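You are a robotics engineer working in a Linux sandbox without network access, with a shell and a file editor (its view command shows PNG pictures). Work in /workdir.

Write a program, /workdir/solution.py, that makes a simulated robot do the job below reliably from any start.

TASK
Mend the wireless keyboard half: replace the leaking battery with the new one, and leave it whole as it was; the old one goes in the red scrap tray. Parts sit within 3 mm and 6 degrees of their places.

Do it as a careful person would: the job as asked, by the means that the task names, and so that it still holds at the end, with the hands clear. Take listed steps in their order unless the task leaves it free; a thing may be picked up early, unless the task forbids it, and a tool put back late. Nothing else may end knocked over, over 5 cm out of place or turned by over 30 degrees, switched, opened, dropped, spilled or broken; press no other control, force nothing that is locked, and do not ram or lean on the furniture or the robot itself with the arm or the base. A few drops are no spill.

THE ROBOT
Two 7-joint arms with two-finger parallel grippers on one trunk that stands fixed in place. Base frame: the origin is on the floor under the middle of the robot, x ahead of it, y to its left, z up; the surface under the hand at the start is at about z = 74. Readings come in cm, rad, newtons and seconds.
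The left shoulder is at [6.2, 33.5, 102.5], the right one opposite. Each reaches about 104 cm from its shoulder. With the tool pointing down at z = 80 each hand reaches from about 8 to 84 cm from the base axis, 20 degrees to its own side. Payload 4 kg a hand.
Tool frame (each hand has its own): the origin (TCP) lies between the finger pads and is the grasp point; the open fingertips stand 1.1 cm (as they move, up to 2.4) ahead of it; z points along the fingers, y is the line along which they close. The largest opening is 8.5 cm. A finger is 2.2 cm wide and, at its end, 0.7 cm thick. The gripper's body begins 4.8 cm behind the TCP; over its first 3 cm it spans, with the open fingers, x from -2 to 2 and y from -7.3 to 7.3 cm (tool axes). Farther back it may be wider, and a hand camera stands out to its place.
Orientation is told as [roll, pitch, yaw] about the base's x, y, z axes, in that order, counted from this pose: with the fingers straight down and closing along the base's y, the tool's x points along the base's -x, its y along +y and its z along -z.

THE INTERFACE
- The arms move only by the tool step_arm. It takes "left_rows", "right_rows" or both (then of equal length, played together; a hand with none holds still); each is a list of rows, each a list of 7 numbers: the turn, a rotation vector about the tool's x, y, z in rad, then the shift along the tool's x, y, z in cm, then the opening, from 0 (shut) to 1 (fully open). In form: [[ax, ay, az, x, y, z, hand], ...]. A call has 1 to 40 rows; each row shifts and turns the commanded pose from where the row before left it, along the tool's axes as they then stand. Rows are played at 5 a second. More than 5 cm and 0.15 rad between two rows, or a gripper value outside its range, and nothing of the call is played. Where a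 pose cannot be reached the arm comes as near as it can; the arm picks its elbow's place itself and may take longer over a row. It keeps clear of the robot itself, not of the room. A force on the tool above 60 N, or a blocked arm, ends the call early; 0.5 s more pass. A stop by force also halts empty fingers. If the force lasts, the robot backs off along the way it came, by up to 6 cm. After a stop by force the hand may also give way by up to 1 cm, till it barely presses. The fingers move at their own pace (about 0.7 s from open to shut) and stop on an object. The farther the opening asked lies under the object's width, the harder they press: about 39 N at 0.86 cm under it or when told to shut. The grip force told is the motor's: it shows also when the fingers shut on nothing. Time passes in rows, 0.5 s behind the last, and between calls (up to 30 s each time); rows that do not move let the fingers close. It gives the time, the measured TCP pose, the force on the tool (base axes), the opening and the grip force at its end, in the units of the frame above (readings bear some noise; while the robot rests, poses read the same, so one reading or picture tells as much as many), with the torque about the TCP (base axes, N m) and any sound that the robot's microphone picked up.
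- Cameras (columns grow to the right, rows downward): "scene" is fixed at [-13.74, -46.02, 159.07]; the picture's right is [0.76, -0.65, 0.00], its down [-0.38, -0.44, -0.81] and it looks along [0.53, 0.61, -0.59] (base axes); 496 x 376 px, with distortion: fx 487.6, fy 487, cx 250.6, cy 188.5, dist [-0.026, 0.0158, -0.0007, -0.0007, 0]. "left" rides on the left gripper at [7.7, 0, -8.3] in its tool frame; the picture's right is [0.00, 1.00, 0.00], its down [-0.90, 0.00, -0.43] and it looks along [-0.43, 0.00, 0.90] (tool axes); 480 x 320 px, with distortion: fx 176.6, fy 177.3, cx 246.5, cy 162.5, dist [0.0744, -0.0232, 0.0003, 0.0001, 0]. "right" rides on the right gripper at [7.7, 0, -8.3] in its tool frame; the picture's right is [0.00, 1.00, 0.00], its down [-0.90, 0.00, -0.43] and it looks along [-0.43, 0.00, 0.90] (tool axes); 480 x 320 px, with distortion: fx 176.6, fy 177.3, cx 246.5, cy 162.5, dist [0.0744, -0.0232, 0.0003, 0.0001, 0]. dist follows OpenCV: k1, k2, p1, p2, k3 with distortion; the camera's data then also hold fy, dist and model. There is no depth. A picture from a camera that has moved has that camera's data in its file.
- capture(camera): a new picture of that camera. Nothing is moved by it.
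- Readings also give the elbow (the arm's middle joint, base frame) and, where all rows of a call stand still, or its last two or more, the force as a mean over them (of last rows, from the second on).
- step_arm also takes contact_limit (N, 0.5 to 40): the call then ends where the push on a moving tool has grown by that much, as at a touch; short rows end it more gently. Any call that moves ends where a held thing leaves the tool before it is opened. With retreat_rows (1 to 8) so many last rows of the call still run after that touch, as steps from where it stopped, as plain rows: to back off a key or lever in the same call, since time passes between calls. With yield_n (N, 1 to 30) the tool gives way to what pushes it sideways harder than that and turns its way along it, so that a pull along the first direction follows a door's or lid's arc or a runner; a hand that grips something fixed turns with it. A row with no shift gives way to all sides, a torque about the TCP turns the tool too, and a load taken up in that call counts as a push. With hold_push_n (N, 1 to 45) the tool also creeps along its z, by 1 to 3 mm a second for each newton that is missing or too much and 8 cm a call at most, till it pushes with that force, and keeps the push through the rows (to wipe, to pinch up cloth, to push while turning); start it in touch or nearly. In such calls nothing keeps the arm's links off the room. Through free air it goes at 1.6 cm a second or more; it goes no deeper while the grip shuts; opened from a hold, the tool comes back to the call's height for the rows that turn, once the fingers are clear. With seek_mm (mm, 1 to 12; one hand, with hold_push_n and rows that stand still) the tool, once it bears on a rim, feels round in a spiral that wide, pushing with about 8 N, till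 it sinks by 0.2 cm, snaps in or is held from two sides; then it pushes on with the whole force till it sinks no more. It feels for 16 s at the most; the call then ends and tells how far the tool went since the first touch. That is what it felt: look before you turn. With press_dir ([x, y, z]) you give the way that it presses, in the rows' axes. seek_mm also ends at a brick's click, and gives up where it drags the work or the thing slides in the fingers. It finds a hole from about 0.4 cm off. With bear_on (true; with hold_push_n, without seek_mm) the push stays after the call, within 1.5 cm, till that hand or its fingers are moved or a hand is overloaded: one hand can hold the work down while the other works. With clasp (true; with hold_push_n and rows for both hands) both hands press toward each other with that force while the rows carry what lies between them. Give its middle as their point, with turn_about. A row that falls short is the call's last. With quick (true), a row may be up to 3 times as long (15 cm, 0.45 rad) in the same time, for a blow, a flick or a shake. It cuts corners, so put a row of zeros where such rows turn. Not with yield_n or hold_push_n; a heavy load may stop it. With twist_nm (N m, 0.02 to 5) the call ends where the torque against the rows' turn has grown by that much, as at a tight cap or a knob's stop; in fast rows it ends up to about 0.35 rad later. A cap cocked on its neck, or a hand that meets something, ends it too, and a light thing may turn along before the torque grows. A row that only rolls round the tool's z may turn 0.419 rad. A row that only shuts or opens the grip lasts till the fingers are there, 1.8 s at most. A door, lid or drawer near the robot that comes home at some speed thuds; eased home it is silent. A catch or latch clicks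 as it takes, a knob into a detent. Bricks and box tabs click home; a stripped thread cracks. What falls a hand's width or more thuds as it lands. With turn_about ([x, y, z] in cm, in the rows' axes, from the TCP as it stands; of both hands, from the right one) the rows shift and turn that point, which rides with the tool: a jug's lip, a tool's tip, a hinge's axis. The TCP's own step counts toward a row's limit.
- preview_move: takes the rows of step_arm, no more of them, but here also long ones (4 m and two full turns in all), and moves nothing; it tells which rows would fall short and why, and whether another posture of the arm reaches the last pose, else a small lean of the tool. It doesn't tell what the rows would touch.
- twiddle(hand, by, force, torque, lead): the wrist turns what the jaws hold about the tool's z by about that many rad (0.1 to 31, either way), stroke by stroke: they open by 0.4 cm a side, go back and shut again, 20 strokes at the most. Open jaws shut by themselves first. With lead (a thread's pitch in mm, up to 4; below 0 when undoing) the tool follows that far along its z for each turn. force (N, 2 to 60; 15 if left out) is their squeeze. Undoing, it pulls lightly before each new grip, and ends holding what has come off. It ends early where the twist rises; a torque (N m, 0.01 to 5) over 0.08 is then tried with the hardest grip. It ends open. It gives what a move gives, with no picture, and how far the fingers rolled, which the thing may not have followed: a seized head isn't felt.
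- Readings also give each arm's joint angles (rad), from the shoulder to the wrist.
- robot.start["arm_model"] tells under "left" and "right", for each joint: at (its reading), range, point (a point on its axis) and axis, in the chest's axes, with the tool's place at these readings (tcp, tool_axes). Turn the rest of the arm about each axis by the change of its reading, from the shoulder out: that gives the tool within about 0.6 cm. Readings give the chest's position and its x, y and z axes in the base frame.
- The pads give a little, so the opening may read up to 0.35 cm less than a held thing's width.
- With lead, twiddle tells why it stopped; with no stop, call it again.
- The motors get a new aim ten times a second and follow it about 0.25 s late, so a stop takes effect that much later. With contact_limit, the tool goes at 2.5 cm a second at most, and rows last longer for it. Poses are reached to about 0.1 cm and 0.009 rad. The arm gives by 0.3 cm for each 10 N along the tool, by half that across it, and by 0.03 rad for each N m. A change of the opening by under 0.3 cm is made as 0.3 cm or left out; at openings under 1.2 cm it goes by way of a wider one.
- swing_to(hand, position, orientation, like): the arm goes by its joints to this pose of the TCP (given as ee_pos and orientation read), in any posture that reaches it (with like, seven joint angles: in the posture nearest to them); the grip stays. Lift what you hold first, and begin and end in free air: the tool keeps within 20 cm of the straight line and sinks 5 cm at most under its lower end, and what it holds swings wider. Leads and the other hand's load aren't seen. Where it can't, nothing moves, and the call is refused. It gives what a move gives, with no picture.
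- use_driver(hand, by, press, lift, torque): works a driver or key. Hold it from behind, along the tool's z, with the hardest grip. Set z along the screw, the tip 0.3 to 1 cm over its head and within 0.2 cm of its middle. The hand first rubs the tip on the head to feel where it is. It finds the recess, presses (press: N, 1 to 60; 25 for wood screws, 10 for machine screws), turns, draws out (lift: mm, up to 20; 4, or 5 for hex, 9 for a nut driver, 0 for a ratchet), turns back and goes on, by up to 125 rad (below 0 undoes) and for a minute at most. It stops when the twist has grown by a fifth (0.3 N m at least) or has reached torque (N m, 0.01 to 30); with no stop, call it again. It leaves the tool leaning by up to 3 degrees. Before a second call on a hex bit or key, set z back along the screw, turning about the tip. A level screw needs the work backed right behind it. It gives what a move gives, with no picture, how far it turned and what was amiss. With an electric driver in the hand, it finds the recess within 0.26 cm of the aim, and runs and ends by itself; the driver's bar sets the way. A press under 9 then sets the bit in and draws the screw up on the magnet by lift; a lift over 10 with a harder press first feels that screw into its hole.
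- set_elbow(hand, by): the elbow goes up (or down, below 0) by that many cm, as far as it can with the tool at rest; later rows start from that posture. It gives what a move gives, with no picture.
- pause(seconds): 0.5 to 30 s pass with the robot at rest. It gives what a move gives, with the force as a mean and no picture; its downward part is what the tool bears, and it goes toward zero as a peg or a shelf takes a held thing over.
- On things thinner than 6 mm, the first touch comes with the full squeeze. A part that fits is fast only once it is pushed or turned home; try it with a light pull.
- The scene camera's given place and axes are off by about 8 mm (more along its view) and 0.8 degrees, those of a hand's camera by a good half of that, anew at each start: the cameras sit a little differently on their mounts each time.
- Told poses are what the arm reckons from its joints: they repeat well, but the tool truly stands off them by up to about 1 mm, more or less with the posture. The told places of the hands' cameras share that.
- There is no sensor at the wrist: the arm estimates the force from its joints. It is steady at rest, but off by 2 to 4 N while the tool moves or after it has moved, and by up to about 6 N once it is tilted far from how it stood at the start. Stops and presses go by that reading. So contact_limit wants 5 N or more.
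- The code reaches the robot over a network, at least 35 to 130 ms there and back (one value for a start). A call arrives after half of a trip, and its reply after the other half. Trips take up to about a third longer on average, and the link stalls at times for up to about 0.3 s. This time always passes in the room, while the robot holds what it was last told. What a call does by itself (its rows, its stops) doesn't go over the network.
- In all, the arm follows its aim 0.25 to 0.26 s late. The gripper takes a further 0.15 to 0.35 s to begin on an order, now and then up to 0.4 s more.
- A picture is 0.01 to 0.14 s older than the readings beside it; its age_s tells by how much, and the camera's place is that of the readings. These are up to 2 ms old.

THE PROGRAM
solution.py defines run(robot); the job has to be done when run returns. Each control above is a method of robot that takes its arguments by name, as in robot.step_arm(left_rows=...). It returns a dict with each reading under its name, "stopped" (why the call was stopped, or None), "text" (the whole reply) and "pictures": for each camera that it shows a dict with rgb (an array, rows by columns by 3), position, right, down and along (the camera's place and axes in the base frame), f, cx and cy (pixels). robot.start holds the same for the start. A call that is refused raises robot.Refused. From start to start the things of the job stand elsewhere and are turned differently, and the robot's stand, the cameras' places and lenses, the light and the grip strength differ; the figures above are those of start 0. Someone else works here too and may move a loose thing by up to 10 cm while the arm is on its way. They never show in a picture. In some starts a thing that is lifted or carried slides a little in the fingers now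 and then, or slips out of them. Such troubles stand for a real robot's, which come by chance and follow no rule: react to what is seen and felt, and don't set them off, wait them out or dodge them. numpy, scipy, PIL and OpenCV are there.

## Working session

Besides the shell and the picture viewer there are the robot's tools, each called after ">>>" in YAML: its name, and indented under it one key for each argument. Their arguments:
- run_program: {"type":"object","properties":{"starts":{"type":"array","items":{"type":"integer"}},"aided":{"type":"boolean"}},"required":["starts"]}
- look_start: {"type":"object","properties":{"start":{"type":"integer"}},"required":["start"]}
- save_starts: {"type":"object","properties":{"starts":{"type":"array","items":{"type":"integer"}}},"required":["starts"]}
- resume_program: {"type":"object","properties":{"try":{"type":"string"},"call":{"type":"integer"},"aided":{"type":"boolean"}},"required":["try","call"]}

Start 0 reads:
t: 0.0
left_ee_pos: [47.89, 40.52, 101.44]
left_orientation: [0.002, -0.001, 0.0]
left_ft_force: [0.0, 0.0, 0.0]
left_moment: [0.0, 0.0, 0.0]
left_width: 8.5
left_grasp_force: 0.1
left_joint angles: [0.386, 0.365, 0.794, 1.613, -0.269, 1.276, -2.688]
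left_elbow: [20.59, 27.9, 141.59]
right_ee_pos: [45.55, -6.22, 99.04]
right_orientation: [0.0, 0.0, 0.002]
right_ft_force: [0.0, 0.0, 0.0]
right_moment: [0.0, 0.0, 0.0]
right_width: 8.5
right_grasp_force: 0.1
right_joint angles: [0.358, 0.475, -0.368, 1.456, 0.175, 1.244, 2.398]
right_elbow: [24.09, -26.91, 139.99]
chest position: [-0.0, 0.0, 102.48]
chest axes: [[1.0, 0.0004, 0.0], [-0.0004, 1.0, 0.0], [0.0, 0.0, 1.0]]
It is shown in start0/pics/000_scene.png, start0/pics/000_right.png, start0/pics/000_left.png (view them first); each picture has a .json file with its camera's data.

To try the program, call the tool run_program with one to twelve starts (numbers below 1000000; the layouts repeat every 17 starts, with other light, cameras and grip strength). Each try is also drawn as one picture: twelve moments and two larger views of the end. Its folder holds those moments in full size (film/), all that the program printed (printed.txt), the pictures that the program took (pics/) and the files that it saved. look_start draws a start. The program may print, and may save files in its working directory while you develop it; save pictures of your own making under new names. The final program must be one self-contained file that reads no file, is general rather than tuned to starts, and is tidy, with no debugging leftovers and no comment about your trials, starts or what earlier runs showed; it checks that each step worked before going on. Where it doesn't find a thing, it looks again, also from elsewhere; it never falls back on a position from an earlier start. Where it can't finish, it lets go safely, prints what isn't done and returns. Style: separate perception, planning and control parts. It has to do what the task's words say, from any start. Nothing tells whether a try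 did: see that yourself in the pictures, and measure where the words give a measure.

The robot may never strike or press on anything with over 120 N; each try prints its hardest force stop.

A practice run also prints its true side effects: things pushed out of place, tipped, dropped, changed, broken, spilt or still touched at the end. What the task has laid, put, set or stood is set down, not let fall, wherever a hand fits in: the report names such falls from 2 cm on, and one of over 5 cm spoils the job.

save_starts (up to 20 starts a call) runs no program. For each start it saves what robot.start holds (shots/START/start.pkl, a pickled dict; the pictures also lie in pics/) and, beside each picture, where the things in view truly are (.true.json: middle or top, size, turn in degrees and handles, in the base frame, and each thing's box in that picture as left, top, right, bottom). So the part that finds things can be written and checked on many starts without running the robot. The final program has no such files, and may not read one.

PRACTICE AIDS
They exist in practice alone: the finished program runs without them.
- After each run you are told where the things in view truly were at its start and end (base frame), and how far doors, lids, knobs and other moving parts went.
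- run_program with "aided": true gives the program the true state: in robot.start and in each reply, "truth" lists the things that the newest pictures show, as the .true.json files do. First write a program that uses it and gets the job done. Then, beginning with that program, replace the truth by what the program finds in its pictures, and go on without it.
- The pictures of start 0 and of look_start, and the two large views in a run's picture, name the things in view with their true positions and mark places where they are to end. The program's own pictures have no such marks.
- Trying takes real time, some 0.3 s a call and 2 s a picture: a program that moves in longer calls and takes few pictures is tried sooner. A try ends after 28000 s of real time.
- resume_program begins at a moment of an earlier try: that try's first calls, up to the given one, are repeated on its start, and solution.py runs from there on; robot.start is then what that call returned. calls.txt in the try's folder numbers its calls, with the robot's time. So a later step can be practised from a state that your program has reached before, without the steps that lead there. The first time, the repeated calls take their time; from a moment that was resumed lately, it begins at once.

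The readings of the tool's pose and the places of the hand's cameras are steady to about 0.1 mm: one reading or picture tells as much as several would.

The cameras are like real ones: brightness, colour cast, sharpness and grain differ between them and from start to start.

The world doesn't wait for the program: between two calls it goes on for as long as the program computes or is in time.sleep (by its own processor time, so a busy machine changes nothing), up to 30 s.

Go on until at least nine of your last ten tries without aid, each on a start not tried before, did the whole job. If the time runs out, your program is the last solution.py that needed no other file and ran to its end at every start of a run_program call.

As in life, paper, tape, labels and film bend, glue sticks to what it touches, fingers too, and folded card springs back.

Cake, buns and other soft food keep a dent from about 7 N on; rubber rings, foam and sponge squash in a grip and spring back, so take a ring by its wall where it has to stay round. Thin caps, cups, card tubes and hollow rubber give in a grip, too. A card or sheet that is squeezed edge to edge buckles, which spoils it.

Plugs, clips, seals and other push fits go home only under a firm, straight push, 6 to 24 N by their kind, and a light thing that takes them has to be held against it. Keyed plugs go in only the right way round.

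```bash
cd /workdir; ls -laR . | head -50; cat start0/pics/*.json; nproc; free -g; python3 -V
```

```text
.:
total 16
drwxr-xr-x  4 agent agent 4096 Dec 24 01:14 .
drwxr-xr-x 22 root  root  4096 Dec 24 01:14 ..
drwxr-xr-x  2 agent agent 4096 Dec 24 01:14 pics
drwxr-xr-x  3 agent agent 4096 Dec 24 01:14 start0

./pics:
total 8
drwxr-xr-x 2 agent agent 4096 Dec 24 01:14 .
drwxr-xr-x 4 agent agent 4096 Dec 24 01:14 ..

./start0:
total 12
drwxr-xr-x 3 agent agent 4096 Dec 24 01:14 .
drwxr-xr-x 4 agent agent 4096 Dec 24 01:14 ..
drwxr-xr-x 2 agent agent 4096 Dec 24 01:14 pics

./start0/pics:
total 680
drwxr-xr-x 2 agent agent   4096 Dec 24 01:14 .
drwxr-xr-x 3 agent agent   4096 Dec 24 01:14 ..
-rw-r--r-- 1 agent agent    270 Jan  1  1970 000_left.json
-rw-r--r-- 1 agent agent 193053 Jan  1  1970 000_left.png
-rw-r--r-- 1 agent agent    272 Jan  1  1970 000_right.json
-rw-r--r-- 1 agent agent 220486 Jan  1  1970 000_right.png
-rw-r--r-- 1 agent agent    275 Jan  1  1970 000_scene.json
-rw-r--r-- 1 agent agent 257881 Jan  1  1970 000_scene.png
{"position": [40.09, 40.56, 109.75], "right": [-0.001, 1.0, 0.0002], "down": [0.9017, 0.0008, 0.4325], "along": [0.4325, 0.0006, -0.9017], "f": 176.6, "cx": 246.5, "cy": 162.5, "fy": 177.3, "dist": [0.0744, -0.0232, 0.0003, 0.0001, 0], "model": "radial", "age_s": 0.041}{"position": [37.79, -6.22, 107.47], "right": [-0.0022, 1.0, -0.0009], "down": [0.9022, 0.0024, 0.4313], "along": [0.4313, 0.0002, -0.9022], "f": 176.6, "cx": 246.5, "cy": 162.5, "fy": 177.3, "dist": [0.0744, -0.0232, 0.0003, 0.0001, 0], "model": "radial", "age_s": 0.029}{"position": [-13.74, -46.02, 159.07], "right": [0.7565, -0.654, 0.0], "down": [-0.3839, -0.444, -0.8096], "along": [0.5295, 0.6125, -0.5869], "f": 487.6, "cx": 250.6, "cy": 188.5, "fy": 487.0, "dist": [-0.026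, 0.0158, -0.0007, -0.0007, 0], "model": "radial", "age_s": 0.025}2
               total        used        free      shared  buff/cache   available
Mem:               3           0           3           0           0           3
Swap:              0           0           0
Python 3.13.15
```

View /workdir/start0/pics/000_scene.png

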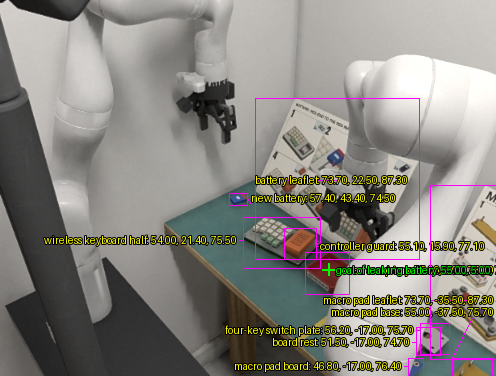

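View /workdir/start0/pics/000_right.png

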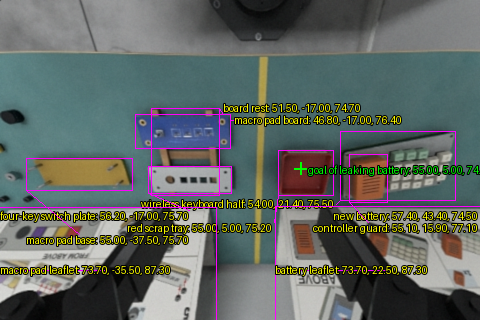

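View /workdir/start0/pics/000_left.png

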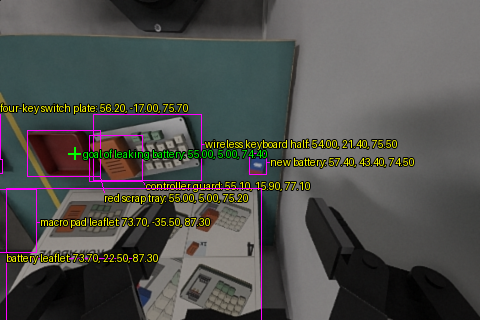

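>>> save_starts:
  starts: [0,1,2,3,4,5,6,7,8,9,10,11,12,13,14,15,16]

```text
shots/0: start.pkl, pics/000_scene.true.json, pics/000_right.true.json, pics/000_left.true.json
shots/1: start.pkl, pics/000_scene.true.json, pics/000_right.true.json, pics/000_left.true.json
shots/2: start.pkl, pics/000_scene.true.json, pics/000_right.true.json, pics/000_left.true.json
shots/3: start.pkl, pics/000_scene.true.json, pics/000_right.true.json, pics/000_left.true.json
shots/4: start.pkl, pics/000_scene.true.json, pics/000_right.true.json, pics/000_left.true.json
shots/5: start.pkl, pics/000_scene.true.json, pics/000_right.true.json, pics/000_left.true.json
shots/6: start.pkl, pics/000_scene.true.json, pics/000_right.true.json, pics/000_left.true.json
shots/7: start.pkl, pics/000_scene.true.json, pics/000_right.true.json, pics/000_left.true.json
shots/8: start.pkl, pics/000_scene.true.json, pics/000_right.true.json, pics/000_left.true.json
shots/9: start.pkl, pics/000_scene.true.json, pics/000_right.true.json, pics/000_left.true.json
shots/10: start.pkl, pics/000_scene.true.json, pics/000_right.true.json, pics/000_left.true.json
shots/11: start.pkl, pics/000_scene.true.json, pics/000_right.true.json, pics/000_left.true.json
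shots/12: start.pkl, pics/000_scene.true.json, pics/000_right.true.json, pics/000_left.true.json
shots/13: start.pkl, pics/000_scene.true.json, pics/000_right.true.json, pics/000_left.true.json
shots/14: start.pkl, pics/000_scene.true.json, pics/000_right.true.json, pics/000_left.true.json
shots/15: start.pkl, pics/000_scene.true.json, pics/000_right.true.json, pics/000_left.true.json
shots/16: start.pkl, pics/000_scene.true.json, pics/000_right.true.json, pics/000_left.true.json
```

```bash
cd /workdir; ls -R shots/0; cat shots/0/pics/*.true.json; python3 -c "
import pickle
d=pickle.load(open('shots/0/start.pkl','rb'))
for k,v in d.items():
    if k=='pictures':
        for c,p in v.items(): print(c,{a:(b if a!='rgb' else b.shape) for a,b in p.items()})
    else: print(k,v)
"; pip list 2>/dev/null
```

```text
shots/0:
pics
start.pkl

shots/0/pics:
000_left.json
000_left.png
000_left.true.json
000_right.json
000_right.png
000_right.true.json
000_scene.json
000_scene.png
000_scene.true.json
{"time_s": 0.0, "things": [{"name": "wireless keyboard half", "centre": [54.0, 21.4, 75.5], "size": [17.6, 10.4, 3.1], "yaw": -78.0, "tilt": 0, "foot_top_z": [74.0, 77.1], "box": [93, 114, 201, 180]}, {"name": "new battery", "centre": [57.4, 43.4, 74.5], "size": [3.0, 4.4, 1.1], "yaw": -102.0, "tilt": 0, "foot_top_z": [74.0, 75.1], "box": [249, 153, 266, 174]}, {"name": "controller guard", "centre": [55.1, 15.9, 77.1], "size": [4.6, 7.8, 2.8], "yaw": -78.0, "tilt": 0, "foot_top_z": [75.7, 78.5], "box": [89, 135, 142, 181]}, {"name": "red scrap tray", "top": [55.0, 5.0, 74.4], "size": [8.2, 8.2], "yaw": -90.0}, {"name": "macro pad board", "centre": [46.8, -17.0, 76.4], "size": [15.6, 5.6, 2.1], "yaw": -89.0, "tilt": 0, "foot_top_z": [75.4, 77.5]}, {"name": "board rest", "centre": [51.5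, -17.0, 74.7], "size": [10.2, 17.0, 1.4], "yaw": -90.0, "tilt": 0, "foot_top_z": [74.0, 75.4]}, {"name": "four-key switch plate", "centre": [56.2, -17.0, 75.7], "size": [15.6, 5.6, 0.5], "yaw": -91.0, "tilt": 0, "foot_top_z": [75.4, 75.9], "box": [-5, 159, 2, 173]}, {"name": "red scrap tray", "centre": [55.0, 5.0, 75.2], "size": [9.0, 9.0, 2.4], "yaw": -90.0, "tilt": 0, "foot_top_z": [74.0, 76.4], "box": [27, 130, 100, 176]}, {"name": "battery leaflet", "centre": [73.7, 22.5, 87.3], "size": [42.0, 19.3, 26.5], "yaw": -90.0, "tilt": 0, "foot_top_z": [74.0, 100.5], "box": [6, 188, 261, 329]}, {"name": "macro pad base", "centre": [55.0, -37.5, 75.7], "size": [15.6, 5.6, 3.4], "yaw": -90.0, "tilt": 0, "foot_top_z": [74.0, 77.4]}, {"name": "macro pad leaflet", "centre": [73.7, -35.5, 87.3], "size": [42.0, 19.3, 26.5], "yaw": -90.0, "tilt": 0, "foot_top_z": [74.0, 100.5], "box": [-5, 189, 36, 252]}]}{"time_s": 0.0, "things": [{"name": "wireless keyboard half", "centre": [54.0, 21.4, 75.5], "size": [17.6, 10.4, 3.1], "yaw": -78.0, "tilt": 0, "foot_top_z": [74.0, 77.1], "box": [340, 131, 455, 200]}, {"name": "new battery", "centre": [57.4, 43.4, 74.5], "size": [3.0, 4.4, 1.1], "yaw": -102.0, "tilt": 0, "foot_top_z": [74.0, 75.1], "box": [481, 170, 499, 194]}, {"name": "controller guard", "centre": [55.1, 15.9, 77.1], "size": [4.6, 7.8, 2.8], "yaw": -78.0, "tilt": 0, "foot_top_z": [75.7, 78.5], "box": [349, 154, 387, 202]}, {"name": "red scrap tray", "top": [55.0, 5.0, 74.4], "size": [8.2, 8.2], "yaw": -90.0}, {"name": "macro pad board", "centre": [46.8, -17.0, 76.4], "size": [15.6, 5.6, 2.1], "yaw": -89.0, "tilt": 0, "foot_top_z": [75.4, 77.5], "box": [135, 114, 230, 148]}, {"name": "board rest", "centre": [51.5, -17.0, 74.7], "size": [10.2, 17.0, 1.4], "yaw": -90.0, "tilt": 0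, "foot_top_z": [74.0, 75.4], "box": [151, 108, 219, 195]}, {"name": "four-key switch plate", "centre": [56.2, -17.0, 75.7], "size": [15.6, 5.6, 0.5], "yaw": -91.0, "tilt": 0, "foot_top_z": [75.4, 75.9], "box": [148, 166, 231, 193]}, {"name": "red scrap tray", "centre": [55.0, 5.0, 75.2], "size": [9.0, 9.0, 2.4], "yaw": -90.0, "tilt": 0, "foot_top_z": [74.0, 76.4], "box": [278, 150, 333, 195]}, {"name": "battery leaflet", "centre": [73.7, 22.5, 87.3], "size": [42.0, 19.3, 26.5], "yaw": -90.0, "tilt": 0, "foot_top_z": [74.0, 100.5], "box": [275, 206, 498, 329]}, {"name": "macro pad base", "centre": [55.0, -37.5, 75.7], "size": [15.6, 5.6, 3.4], "yaw": -90.0, "tilt": 0, "foot_top_z": [74.0, 77.4], "box": [26, 158, 132, 190]}, {"name": "macro pad leaflet", "centre": [73.7, -35.5, 87.3], "size": [42.0, 19.3, 26.5], "yaw": -90.0, "tilt": 0, "foot_top_z": [74.0, 100.5], "box": [-5, 207, 216, 329]}]}{"time_s": 0.0, "things": [{"name": "wireless keyboard half", "centre": [54.0, 21.4, 75.5], "size": [17.6, 10.4, 3.1], "yaw": -78.0, "tilt": 0, "foot_top_z": [74.0, 77.1], "box": [243, 217, 320, 268]}, {"name": "new battery", "centre": [57.4, 43.4, 74.5], "size": [3.0, 4.4, 1.1], "yaw": -102.0, "tilt": 0, "foot_top_z": [74.0, 75.1], "box": [229, 193, 247, 205]}, {"name": "controller guard", "centre": [55.1, 15.9, 77.1], "size": [4.6, 7.8, 2.8], "yaw": -78.0, "tilt": 0, "foot_top_z": [75.7, 78.5], "box": [284, 228, 316, 259]}, {"name": "red scrap tray", "top": [55.0, 5.0, 74.4], "size": [8.2, 8.2], "yaw": -90.0}, {"name": "macro pad board", "centre": [46.8, -17.0, 76.4], "size": [15.6, 5.6, 2.1], "yaw": -89.0, "tilt": 0, "foot_top_z": [75.4, 77.5], "box": [408, 358, 423, 379]}, {"name": "board rest", "centre": [51.5, -17.0, 74.7], "size": [10.2, 17.0, 1.4], "yaw": -90.0, "tilt": 0, "foot_top_z":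 [74.0, 75.4], "box": [416, 327, 440, 355]}, {"name": "four-key switch plate", "centre": [56.2, -17.0, 75.7], "size": [15.6, 5.6, 0.5], "yaw": -91.0, "tilt": 0, "foot_top_z": [75.4, 75.9], "box": [420, 323, 449, 354]}, {"name": "red scrap tray", "centre": [55.0, 5.0, 75.2], "size": [9.0, 9.0, 2.4], "yaw": -90.0, "tilt": 0, "foot_top_z": [74.0, 76.4], "box": [305, 252, 349, 294]}, {"name": "battery leaflet", "centre": [73.7, 22.5, 87.3], "size": [42.0, 19.3, 26.5], "yaw": -90.0, "tilt": 0, "foot_top_z": [74.0, 100.5], "box": [255, 98, 419, 259]}, {"name": "macro pad base", "centre": [55.0, -37.5, 75.7], "size": [15.6, 5.6, 3.4], "yaw": -90.0, "tilt": 0, "foot_top_z": [74.0, 77.4], "box": [452, 358, 492, 378]}, {"name": "macro pad leaflet", "centre": [73.7, -35.5, 87.3], "size": [42.0, 19.3, 26.5], "yaw": -90.0, "tilt": 0, "foot_top_z": [74.0, 100.5], "box": [430, 185, 502, 359]}]}stopped None
text t: 0.0
left_ee_pos: [47.89, 40.52, 101.44]
left_orientation: [0.002, -0.001, 0.0]
left_ft_force: [0.0, 0.0, 0.0]
left_moment: [0.0, 0.0, 0.0]
left_width: 8.5
left_grasp_force: 0.1
left_joint angles: [0.386, 0.365, 0.794, 1.613, -0.269, 1.276, -2.688]
left_elbow: [20.59, 27.9, 141.59]
right_ee_pos: [45.55, -6.22, 99.04]
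right_orientation: [0.0, 0.0, 0.002]
right_ft_force: [0.0, 0.0, 0.0]
right_moment: [0.0, 0.0, 0.0]
right_width: 8.5
right_grasp_force: 0.1
right_joint angles: [0.358, 0.475, -0.368, 1.456, 0.175, 1.244, 2.398]
right_elbow: [24.09, -26.91, 139.99]
chest position: [-0.0, 0.0, 102.48]
chest axes: [[1.0, 0.0004, 0.0], [-0.0004, 1.0, 0.0], [0.0, 0.0, 1.0]]
t 0.0
left_ee_pos [47.89, 40.52, 101.44]
left_orientation [0.002, -0.001, 0.0]
left_ft_force [0.0, 0.0, 0.0]
left_moment [0.0, 0.0, 0.0]
left_width 8.5
left_grasp_force 0.1
left_joint angles [0.386, 0.365, 0.794, 1.613, -0.269, 1.276, -2.688]
left_elbow [20.59, 27.9, 141.59]
right_ee_pos [45.55, -6.22, 99.04]
right_orientation [0.0, 0.0, 0.002]
right_ft_force [0.0, 0.0, 0.0]
right_moment [0.0, 0.0, 0.0]
right_width 8.5
right_grasp_force 0.1
right_joint angles [0.358, 0.475, -0.368, 1.456, 0.175, 1.244, 2.398]
right_elbow [24.09, -26.91, 139.99]
chest position [-0.0, 0.0, 102.48]
chest axes [[1.0, 0.0004, 0.0], [-0.0004, 1.0, 0.0], [0.0, 0.0, 1.0]]
scene {'position': array([-13.74, -46.02, 159.07]), 'right': array([ 0.7565, -0.654 ,  0.    ]), 'down': array([-0.3839, -0.444 , -0.8096]), 'along': array([ 0.5295,  0.6125, -0.5869]), 'f': 487.6, 'cx': 250.6, 'cy': 188.5, 'fy': 487.0, 'dist': array([-0.026 ,  0.0158, -0.0007, -0.0007,  0.    ]), 'model': 'radial', 'age_s': 0.025, 'rgb': (376, 496, 3)}
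right {'position': array([ 37.79,  -6.22, 107.47]), 'right': array([-2.2e-03,  1.0e+00, -9.0e-04]), 'down': array([0.9022, 0.0024, 0.4313]), 'along': array([ 4.313e-01,  2.000e-04, -9.022e-01]), 'f': 176.6, 'cx': 246.5, 'cy': 162.5, 'fy': 177.3, 'dist': array([ 0.0744, -0.0232,  0.0003,  0.0001,  0.    ]), 'model': 'radial', 'age_s': 0.029, 'rgb': (320, 480, 3)}
left {'position': array([ 40.09,  40.56, 109.75]), 'right': array([-1.e-03,  1.e+00,  2.e-04]), 'down': array([9.017e-01, 8.000e-04, 4.325e-01]), 'along': array([ 4.325e-01,  6.000e-04, -9.017e-01]), 'f': 176.6, 'cx': 246.5, 'cy': 162.5, 'fy': 177.3, 'dist': array([ 0.0744, -0.0232,  0.0003,  0.0001,  0.    ]), 'model': 'radial', 'age_s': 0.041, 'rgb': (320, 480, 3)}
arm_model {'left': {'at': [0.38519, 0.36442, 0.79343, 1.61286, -0.26843, 1.27584, -2.68781], 'range': [[-3.05433, 3.05433], [-2.19911, 2.19911], [-3.05433, 3.05433], [0.03491, 2.53073], [-3.05433, 3.05433], [-2.04204, 2.04204], [-3.05433, 3.05433]], 'point': [[6.0, 33.0, -12.84], [6.2, 33.5, 0.0], [13.39, 31.27, 19.66], [20.57, 27.88, 39.15], [38.73, 36.05, 32.96], [47.85, 40.48, 29.9], [47.88, 40.48, 13.16]], 'axis': [[0.0, 0.0, -1.0], [0.3758, 0.9267, 0.0], [0.3303, -0.1339, 0.9343], [-0.3536, 0.9002, 0.2541], [0.8605, 0.4196, -0.289], [-0.4382, 0.8989, 0.0002], [0.0014, 0.0009, -1.0]], 'slides': [False, False, False, False, False, False, False], 'tcp': [47.9, 40.49, -1.05], 'tool_axes': [[-1.0, 0.0001, -0.0014], [0.0001, 1.0, 0.0009], [0.0014, 0.0009, -1.0]]}, 'right': {'at': [0.35692, 0.47525, -0.36757, 1.45491, 0.17453, 1.24355, 2.39896], 'range': [[-3.05433, 3.05433], [-2.19911, 2.19911], [-3.05433, 3.05433], [0.03491, 2.53073], [-3.05433, 3.05433], [-2.04204, 2.04204], [-3.05433, 3.05433]], 'point': [[6.0, -33.0, -12.84], [6.19, -33.5, 0.0], [15.43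, -30.74, 18.71], [24.05, -26.89, 37.52], [38.18, -13.04, 30.93], [45.55, -6.24, 27.52], [45.54, -6.23, 10.78]], 'axis': [[0.0, 0.0, 1.0], [-0.3494, 0.937, 0.0], [-0.4287, -0.1599, -0.8892], [-0.6255, 0.7627, 0.1644], [-0.6971, -0.641, 0.3213], [-0.6768, 0.7361, 0.0], [-0.0001, 0.0, 1.0]], 'slides': [False, False, False, False, False, False, False], 'tcp': [45.54, -6.23, -3.43], 'tool_axes': [[-1.0, -0.0008, -0.0001], [-0.0008, 1.0, 0.0], [0.0001, 0.0, -1.0]]}}
```

```bash
cd /workdir; mkdir -p dev; cat > dev/lay.py <<'E'
import json,pickle,glob
for s in range(17):
    d=pickle.load(open(f'shots/{s}/start.pkl','rb'))
    T={}
    for c in ['left','right','scene']:
        for t in json.load(open(f'shots/{s}/pics/000_{c}.true.json'))['things']:
            if 'centre' in t: T[t['name']]=t
    print(s,d['left_ee_pos'],d['right_ee_pos'],d['chest position'],d['pictures']['scene']['position'], d['pictures']['left']['f'],d['pictures']['left']['rgb'].shape)
    for n,t in T.items(): print('    ',n,t['centre'],t['size'],t['yaw'],t['foot_top_z'])
E
python3 dev/lay.py; python3 -c "
import cv2,numpy as np
for c in ['left','right','scene']:
    ims=[cv2.resize(cv2.imread(f'shots/{s}/pics/000_{c}.png'),(480,320)) for s in range(16)]
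    cv2.imwrite(f'dev/all_{c}.png',np.vstack([np.hstack(ims[i*4:i*4+4]) for i in range(4)]))
print(cv2.__version__)
import scipy;print(scipy.__version__,np.__version__)
"; python3 -c "import torch"; python3 -c "import matplotlib"; which gcc
```

```text
0 [47.89, 40.52, 101.44] [45.55, -6.22, 99.04] [-0.0, 0.0, 102.48] [-13.74 -46.02 159.07] 176.6 (320, 480, 3)
     wireless keyboard half [54.0, 21.4, 75.5] [17.6, 10.4, 3.1] -78.0 [74.0, 77.1]
     new battery [57.4, 43.4, 74.5] [3.0, 4.4, 1.1] -102.0 [74.0, 75.1]
     controller guard [55.1, 15.9, 77.1] [4.6, 7.8, 2.8] -78.0 [75.7, 78.5]
     macro pad board [46.8, -17.0, 76.4] [15.6, 5.6, 2.1] -89.0 [75.4, 77.5]
     board rest [51.5, -17.0, 74.7] [10.2, 17.0, 1.4] -90.0 [74.0, 75.4]
     four-key switch plate [56.2, -17.0, 75.7] [15.6, 5.6, 0.5] -91.0 [75.4, 75.9]
     red scrap tray [55.0, 5.0, 75.2] [9.0, 9.0, 2.4] -90.0 [74.0, 76.4]
     battery leaflet [73.7, 22.5, 87.3] [42.0, 19.3, 26.5] -90.0 [74.0, 100.5]
     macro pad base [55.0, -37.5, 75.7] [15.6, 5.6, 3.4] -90.0 [74.0, 77.4]
     macro pad leaflet [73.7, -35.5, 87.3] [42.0, 19.3, 26.5] -90.0 [74.0, 100.5]
1 [44.99, 40.85, 104.26] [37.52, -0.3, 106.29] [-0.01, -0.01, 102.47] [ 21.71  19.36 167.29] 176.6 (320, 480, 3)
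     wireless keyboard half [49.8, 24.7, 75.5] [17.6, 10.4, 3.1] -42.0 [74.0, 77.1]
     new battery [43.6, 43.0, 74.5] [3.0, 4.4, 1.1] -31.0 [74.0, 75.1]
     controller guard [54.0, 21.0, 77.1] [4.6, 7.8, 2.8] -42.0 [75.7, 78.5]
     macro pad board [46.8, -17.0, 76.4] [15.6, 5.6, 2.1] -89.0 [75.4, 77.5]
     red scrap tray [55.0, 5.0, 75.2] [9.0, 9.0, 2.4] -90.0 [74.0, 76.4]
     board rest [51.5, -17.0, 74.7] [10.2, 17.0, 1.4] -90.0 [74.0, 75.4]
     four-key switch plate [56.2, -17.0, 75.7] [15.6, 5.6, 0.5] -91.0 [75.4, 75.9]
     battery leaflet [73.0, 21.0, 87.3] [42.0, 19.3, 26.5] -91.0 [74.0, 100.5]
2 [37.17, 39.64, 107.96] [37.46, -3.51, 105.0] [-0.01, -0.01, 102.48] [ 23.93   1.95 162.57] 176.6 (320, 480, 3)
     wireless keyboard half [52.7, 21.1, 75.5] [17.6, 10.4, 3.1] -97.0 [74.0, 77.1]
     new battery [55.0, 40.9, 74.5] [3.0, 4.4, 1.1] 10.0 [74.0, 75.1]
     controller guard [52.0, 15.5, 77.1] [4.6, 7.8, 2.8] -97.0 [75.7, 78.5]
     macro pad board [51.8, -17.0, 76.4] [15.6, 5.6, 2.1] -89.0 [75.4, 77.5]
     board rest [56.5, -17.0, 74.7] [10.2, 17.0, 1.4] -90.0 [74.0, 75.4]
     red scrap tray [60.0, 5.0, 75.2] [9.0, 9.0, 2.4] -90.0 [74.0, 76.4]
     four-key switch plate [61.2, -17.0, 75.7] [15.6, 5.6, 0.5] -91.0 [75.4, 75.9]
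3 [41.93, 46.68, 109.27] [37.62, -0.76, 102.25] [-0.0, 0.01, 102.48] [-19.33 -33.02 165.2 ] 176.6 (320, 480, 3)
     wireless keyboard half [49.3, 27.0, 75.5] [17.6, 10.4, 3.1] -60.0 [74.0, 77.1]
     new battery [55.4, 45.9, 74.5] [3.0, 4.4, 1.1] 100.0 [74.0, 75.1]
     controller guard [52.1, 22.1, 77.1] [4.6, 7.8, 2.8] -60.0 [75.7, 78.5]
     macro pad board [46.8, -12.0, 76.4] [15.6, 5.6, 2.1] -89.0 [75.4, 77.5]
     board rest [51.5, -12.0, 74.7] [10.2, 17.0, 1.4] -90.0 [74.0, 75.4]
     four-key switch plate [56.2, -12.0, 75.7] [15.6, 5.6, 0.5] -91.0 [75.4, 75.9]
     red scrap tray [55.0, 10.0, 75.2] [9.0, 9.0, 2.4] -90.0 [74.0, 76.4]
     battery leaflet [71.1, 30.7, 87.3] [42.0, 19.3, 26.5] -91.0 [74.0, 100.5]
4 [23.2, 29.66, 100.29] [37.56, 1.82, 107.55] [-0.01, 0.0, 102.49] [ 19.36 -45.25 129.67] 176.6 (320, 480, 3)
     wireless keyboard half [36.4, 25.1, 75.5] [17.6, 10.4, 3.1] -79.0 [74.0, 77.1]
     new battery [47.5, 21.1, 74.5] [3.0, 4.4, 1.1] -5.0 [74.0, 75.1]
     controller guard [37.5, 19.6, 77.1] [4.6, 7.8, 2.8] -79.0 [75.7, 78.5]
     red scrap tray [45.0, 5.0, 75.2] [9.0, 9.0, 2.4] -90.0 [74.0, 76.4]
     macro pad board [36.8, -17.0, 76.4] [15.6, 5.6, 2.1] -89.0 [75.4, 77.5]
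     four-key switch plate [46.2, -17.0, 75.7] [15.6, 5.6, 0.5] -91.0 [75.4, 75.9]
     board rest [41.5, -17.0, 74.7] [10.2, 17.0, 1.4] -90.0 [74.0, 75.4]
     battery leaflet [63.6, 20.0, 87.3] [42.0, 19.3, 26.5] -90.0 [74.0, 100.5]
5 [45.57, 6.09, 99.64] [48.92, -39.18, 101.03] [0.0, -0.0, 102.49] [-10.58 -12.81 134.74] 176.6 (320, 480, 3)
     wireless keyboard half [73.5, -9.3, 75.5] [17.6, 10.4, 3.1] -143.0 [74.0, 77.1]
     new battery [88.2, -10.7, 74.5] [3.0, 4.4, 1.1] 175.0 [74.0, 75.1]
     controller guard [69.0, -12.7, 77.1] [4.6, 7.8, 2.8] -143.0 [75.7, 78.5]
     macro pad board [49.4, -38.0, 76.4] [15.6, 5.6, 2.1] -134.0 [75.4, 77.5]
     board rest [52.7, -41.4, 74.7] [10.2, 17.0, 1.4] -135.0 [74.0, 75.4]
     four-key switch plate [56.0, -44.7, 75.7] [15.6, 5.6, 0.5] -136.0 [75.4, 75.9]
     macro pad base [40.7, -58.3, 75.7] [15.6, 5.6, 3.4] -135.0 [74.0, 77.4]
     macro pad leaflet [55.3, -70.1, 87.3] [42.0, 19.3, 26.5] -135.0 [74.0, 100.5]
     red scrap tray [74.7, -26.9, 75.2] [9.0, 9.0, 2.4] 40.0 [74.0, 76.4]
6 [50.34, 42.26, 101.08] [37.61, -0.44, 109.18] [0.01, -0.02, 102.48] [ 32.8  -41.88 127.38] 176.6 (320, 480, 3)
     wireless keyboard half [57.8, 22.8, 75.5] [17.6, 10.4, 3.1] -67.0 [74.0, 77.1]
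     new battery [61.7, 40.9, 74.5] [3.0, 4.4, 1.1] 75.0 [74.0, 75.1]
     controller guard [60.0, 17.6, 77.1] [4.6, 7.8, 2.8] -67.0 [75.7, 78.5]
     battery leaflet [78.1, 22.8, 87.3] [42.0, 19.3, 26.5] -90.0 [74.0, 100.5]
     macro pad board [51.8, -17.0, 76.4] [15.6, 5.6, 2.1] -89.0 [75.4, 77.5]
     red scrap tray [60.0, 5.0, 75.2] [9.0, 9.0, 2.4] -90.0 [74.0, 76.4]
     board rest [56.5, -17.0, 74.7] [10.2, 17.0, 1.4] -90.0 [74.0, 75.4]
     four-key switch plate [61.2, -17.0, 75.7] [15.6, 5.6, 0.5] -91.0 [75.4, 75.9]
7 [36.99, 39.79, 100.58] [37.61, -0.2, 107.86] [-0.02, 0.0, 102.47] [ -2.69 -13.92 148.32] 176.6 (320, 480, 3)
     wireless keyboard half [37.6, 24.4, 75.5] [17.6, 10.4, 3.1] -91.0 [74.0, 77.1]
     new battery [48.5, 31.8, 74.5] [3.0, 4.4, 1.1] 107.0 [74.0, 75.1]
     controller guard [37.6, 18.8, 77.1] [4.6, 7.8, 2.8] -91.0 [75.7, 78.5]
     red scrap tray [45.0, 5.0, 75.2] [9.0, 9.0, 2.4] -90.0 [74.0, 76.4]
     battery leaflet [63.7, 22.5, 87.3] [42.0, 19.3, 26.5] -90.0 [74.0, 100.5]
     macro pad board [36.8, -17.0, 76.4] [15.6, 5.6, 2.1] -89.0 [75.4, 77.5]
     four-key switch plate [46.2, -17.0, 75.7] [15.6, 5.6, 0.5] -91.0 [75.4, 75.9]
     board rest [41.5, -17.0, 74.7] [10.2, 17.0, 1.4] -90.0 [74.0, 75.4]
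8 [36.56, 40.16, 105.46] [37.39, -4.5, 104.43] [-0.01, -0.01, 102.49] [ 31.56  18.77 169.47] 176.6 (320, 480, 3)
     wireless keyboard half [55.0, 23.9, 75.5] [17.6, 10.4, 3.1] -80.0 [74.0, 77.1]
     new battery [45.5, 41.6, 74.5] [3.0, 4.4, 1.1] 88.0 [74.0, 75.1]
     controller guard [56.0, 18.4, 77.1] [4.6, 7.8, 2.8] -80.0 [75.7, 78.5]
     macro pad board [51.8, -17.0, 76.4] [15.6, 5.6, 2.1] -89.0 [75.4, 77.5]
     board rest [56.5, -17.0, 74.7] [10.2, 17.0, 1.4] -90.0 [74.0, 75.4]
     red scrap tray [60.0, 5.0, 75.2] [9.0, 9.0, 2.4] -90.0 [74.0, 76.4]
     four-key switch plate [61.2, -17.0, 75.7] [15.6, 5.6, 0.5] -91.0 [75.4, 75.9]
9 [31.62, 44.17, 103.21] [37.36, 4.9, 101.25] [-0.03, -0.01, 102.48] [-21.2  -41.07 156.86] 176.6 (320, 480, 3)
     wireless keyboard half [44.7, 26.9, 75.5] [17.6, 10.4, 3.1] -93.0 [74.0, 77.1]
     new battery [48.2, 44.5, 74.5] [3.0, 4.4, 1.1] 92.0 [74.0, 75.1]
     controller guard [44.4, 21.3, 77.1] [4.6, 7.8, 2.8] -93.0 [75.7, 78.5]
     red scrap tray [50.0, 10.0, 75.2] [9.0, 9.0, 2.4] -90.0 [74.0, 76.4]
     macro pad board [41.8, -12.0, 76.4] [15.6, 5.6, 2.1] -89.0 [75.4, 77.5]
     board rest [46.5, -12.0, 74.7] [10.2, 17.0, 1.4] -90.0 [74.0, 75.4]
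     four-key switch plate [51.2, -12.0, 75.7] [15.6, 5.6, 0.5] -91.0 [75.4, 75.9]
     battery leaflet [66.3, 28.4, 87.3] [42.0, 19.3, 26.5] -89.0 [74.0, 100.5]
10 [44.23, 44.5, 109.34] [37.59, -1.19, 99.23] [0.01, -0.0, 102.49] [ 17.93  11.09 161.03] 176.6 (320, 480, 3)
     wireless keyboard half [48.9, 29.0, 75.5] [17.6, 10.4, 3.1] -83.0 [74.0, 77.1]
     new battery [61.4, 24.3, 74.5] [3.0, 4.4, 1.1] 145.0 [74.0, 75.1]
     controller guard [49.5, 23.5, 77.1] [4.6, 7.8, 2.8] -83.0 [75.7, 78.5]
     macro pad board [51.8, -12.0, 76.4] [15.6, 5.6, 2.1] -89.0 [75.4, 77.5]
     board rest [56.5, -12.0, 74.7] [10.2, 17.0, 1.4] -90.0 [74.0, 75.4]
     four-key switch plate [61.2, -12.0, 75.7] [15.6, 5.6, 0.5] -91.0 [75.4, 75.9]
     red scrap tray [60.0, 10.0, 75.2] [9.0, 9.0, 2.4] -90.0 [74.0, 76.4]
11 [39.05, 37.82, 98.84] [37.33, -4.61, 102.64] [0.0, -0.0, 102.48] [ 22.    -1.13 161.56] 176.6 (320, 480, 3)
     wireless keyboard half [54.1, 21.6, 75.5] [17.6, 10.4, 3.1] -100.0 [74.0, 77.1]
     new battery [49.5, 36.1, 74.5] [3.0, 4.4, 1.1] 46.0 [74.0, 75.1]
     controller guard [53.1, 16.1, 77.1] [4.6, 7.8, 2.8] -100.0 [75.7, 78.5]
     macro pad board [46.8, -17.0, 76.4] [15.6, 5.6, 2.1] -89.0 [75.4, 77.5]
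     board rest [51.5, -17.0, 74.7] [10.2, 17.0, 1.4] -90.0 [74.0, 75.4]
     red scrap tray [55.0, 5.0, 75.2] [9.0, 9.0, 2.4] -90.0 [74.0, 76.4]
     four-key switch plate [56.2, -17.0, 75.7] [15.6, 5.6, 0.5] -91.0 [75.4, 75.9]
     battery leaflet [72.2, 21.9, 87.3] [42.0, 19.3, 26.5] -90.0 [74.0, 100.5]
12 [43.91, 44.71, 106.2] [37.45, 3.43, 102.81] [0.01, 0.0, 102.48] [ 35.41  10.54 163.36] 176.6 (320, 480, 3)
     wireless keyboard half [65.4, 33.7, 75.5] [17.6, 10.4, 3.1] -100.0 [74.0, 77.1]
     new battery [64.0, 48.4, 74.5] [3.0, 4.4, 1.1] -141.0 [74.0, 75.1]
     controller guard [64.5, 28.2, 77.1] [4.6, 7.8, 2.8] -100.0 [75.7, 78.5]
     macro pad board [56.8, -7.0, 76.4] [15.6, 5.6, 2.1] -89.0 [75.4, 77.5]
     board rest [61.5, -7.0, 74.7] [10.2, 17.0, 1.4] -90.0 [74.0, 75.4]
     four-key switch plate [66.2, -7.0, 75.7] [15.6, 5.6, 0.5] -91.0 [75.4, 75.9]
     red scrap tray [65.0, 15.0, 75.2] [9.0, 9.0, 2.4] -90.0 [74.0, 76.4]
13 [39.89, 46.82, 109.29] [37.5, 3.29, 99.93] [-0.02, -0.0, 102.48] [ 22.44  14.28 163.99] 176.6 (320, 480, 3)
     wireless keyboard half [49.8, 33.2, 75.5] [17.6, 10.4, 3.1] -126.0 [74.0, 77.1]
     new battery [54.4, 50.4, 74.5] [3.0, 4.4, 1.1] 86.0 [74.0, 75.1]
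     controller guard [46.5, 28.7, 77.1] [4.6, 7.8, 2.8] -126.0 [75.7, 78.5]
     macro pad board [46.8, -7.0, 76.4] [15.6, 5.6, 2.1] -89.0 [75.4, 77.5]
     board rest [51.5, -7.0, 74.7] [10.2, 17.0, 1.4] -90.0 [74.0, 75.4]
     four-key switch plate [56.2, -7.0, 75.7] [15.6, 5.6, 0.5] -91.0 [75.4, 75.9]
     red scrap tray [55.0, 15.0, 75.2] [9.0, 9.0, 2.4] -90.0 [74.0, 76.4]
     macro pad base [55.0, -27.5, 75.7] [15.6, 5.6, 3.4] -90.0 [74.0, 77.4]
     battery leaflet [72.2, 32.6, 87.3] [42.0, 19.3, 26.5] -89.0 [74.0, 100.5]
14 [31.61, 33.41, 107.82] [37.62, 2.31, 100.75] [-0.02, 0.01, 102.47] [ 16.26  11.33 161.87] 176.6 (320, 480, 3)
     wireless keyboard half [47.6, 23.2, 75.5] [17.6, 10.4, 3.1] -96.0 [74.0, 77.1]
     new battery [58.1, 28.4, 74.5] [3.0, 4.4, 1.1] 82.0 [74.0, 75.1]
     controller guard [47.1, 17.6, 77.1] [4.6, 7.8, 2.8] -96.0 [75.7, 78.5]
     red scrap tray [55.0, 5.0, 75.2] [9.0, 9.0, 2.4] -90.0 [74.0, 76.4]
     macro pad board [46.8, -17.0, 76.4] [15.6, 5.6, 2.1] -89.0 [75.4, 77.5]
     board rest [51.5, -17.0, 74.7] [10.2, 17.0, 1.4] -90.0 [74.0, 75.4]
     four-key switch plate [56.2, -17.0, 75.7] [15.6, 5.6, 0.5] -91.0 [75.4, 75.9]
     battery leaflet [73.4, 22.0, 87.3] [42.0, 19.3, 26.5] -90.0 [74.0, 100.5]
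15 [47.04, 41.4, 105.52] [37.59, 0.74, 98.36] [-0.01, -0.01, 102.48] [ 13.73  -9.17 194.94] 176.6 (320, 480, 3)
     wireless keyboard half [53.3, 26.2, 75.5] [17.6, 10.4, 3.1] -65.0 [74.0, 77.1]
     new battery [48.6, 43.9, 74.5] [3.0, 4.4, 1.1] 35.0 [74.0, 75.1]
     controller guard [55.6, 21.1, 77.1] [4.6, 7.8, 2.8] -65.0 [75.7, 78.5]
     red scrap tray [55.0, 5.0, 75.2] [9.0, 9.0, 2.4] -90.0 [74.0, 76.4]
     macro pad board [46.8, -17.0, 76.4] [15.6, 5.6, 2.1] -89.0 [75.4, 77.5]
     board rest [51.5, -17.0, 74.7] [10.2, 17.0, 1.4] -90.0 [74.0, 75.4]
     four-key switch plate [56.2, -17.0, 75.7] [15.6, 5.6, 0.5] -91.0 [75.4, 75.9]
     battery leaflet [73.7, 22.5, 87.3] [42.0, 19.3, 26.5] -90.0 [74.0, 100.5]
16 [46.26, 42.31, 101.63] [37.39, -4.19, 106.19] [0.01, -0.02, 102.47] [ 27.72  -0.86 162.32] 176.6 (320, 480, 3)
     wireless keyboard half [50.9, 22.1, 75.5] [17.6, 10.4, 3.1] -118.0 [74.0, 77.1]
     new battery [53.8, 37.2, 74.5] [3.0, 4.4, 1.1] -44.0 [74.0, 75.1]
     controller guard [48.3, 17.2, 77.1] [4.6, 7.8, 2.8] -118.0 [75.7, 78.5]
     macro pad board [46.8, -17.0, 76.4] [15.6, 5.6, 2.1] -89.0 [75.4, 77.5]
     board rest [51.5, -17.0, 74.7] [10.2, 17.0, 1.4] -90.0 [74.0, 75.4]
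     red scrap tray [55.0, 5.0, 75.2] [9.0, 9.0, 2.4] -90.0 [74.0, 76.4]
     four-key switch plate [56.2, -17.0, 75.7] [15.6, 5.6, 0.5] -91.0 [75.4, 75.9]
     battery leaflet [71.8, 17.6, 87.3] [42.0, 19.3, 26.5] -89.0 [74.0, 100.5]
4.12.0
1.16.1 2.3.5Traceback (most recent call last):
  File "<string>", line 1, in <module>
    import torch
ModuleNotFoundError: No module named 'torch'
Traceback (most recent call last):
  File "<string>", line 1, in <module>
    import matplotlib
ModuleNotFoundError: No module named 'matplotlib'
which: no gcc in (/usr/local/sbin:/usr/local/bin:/usr/sbin:/usr/bin:/sbin:/bin)
```

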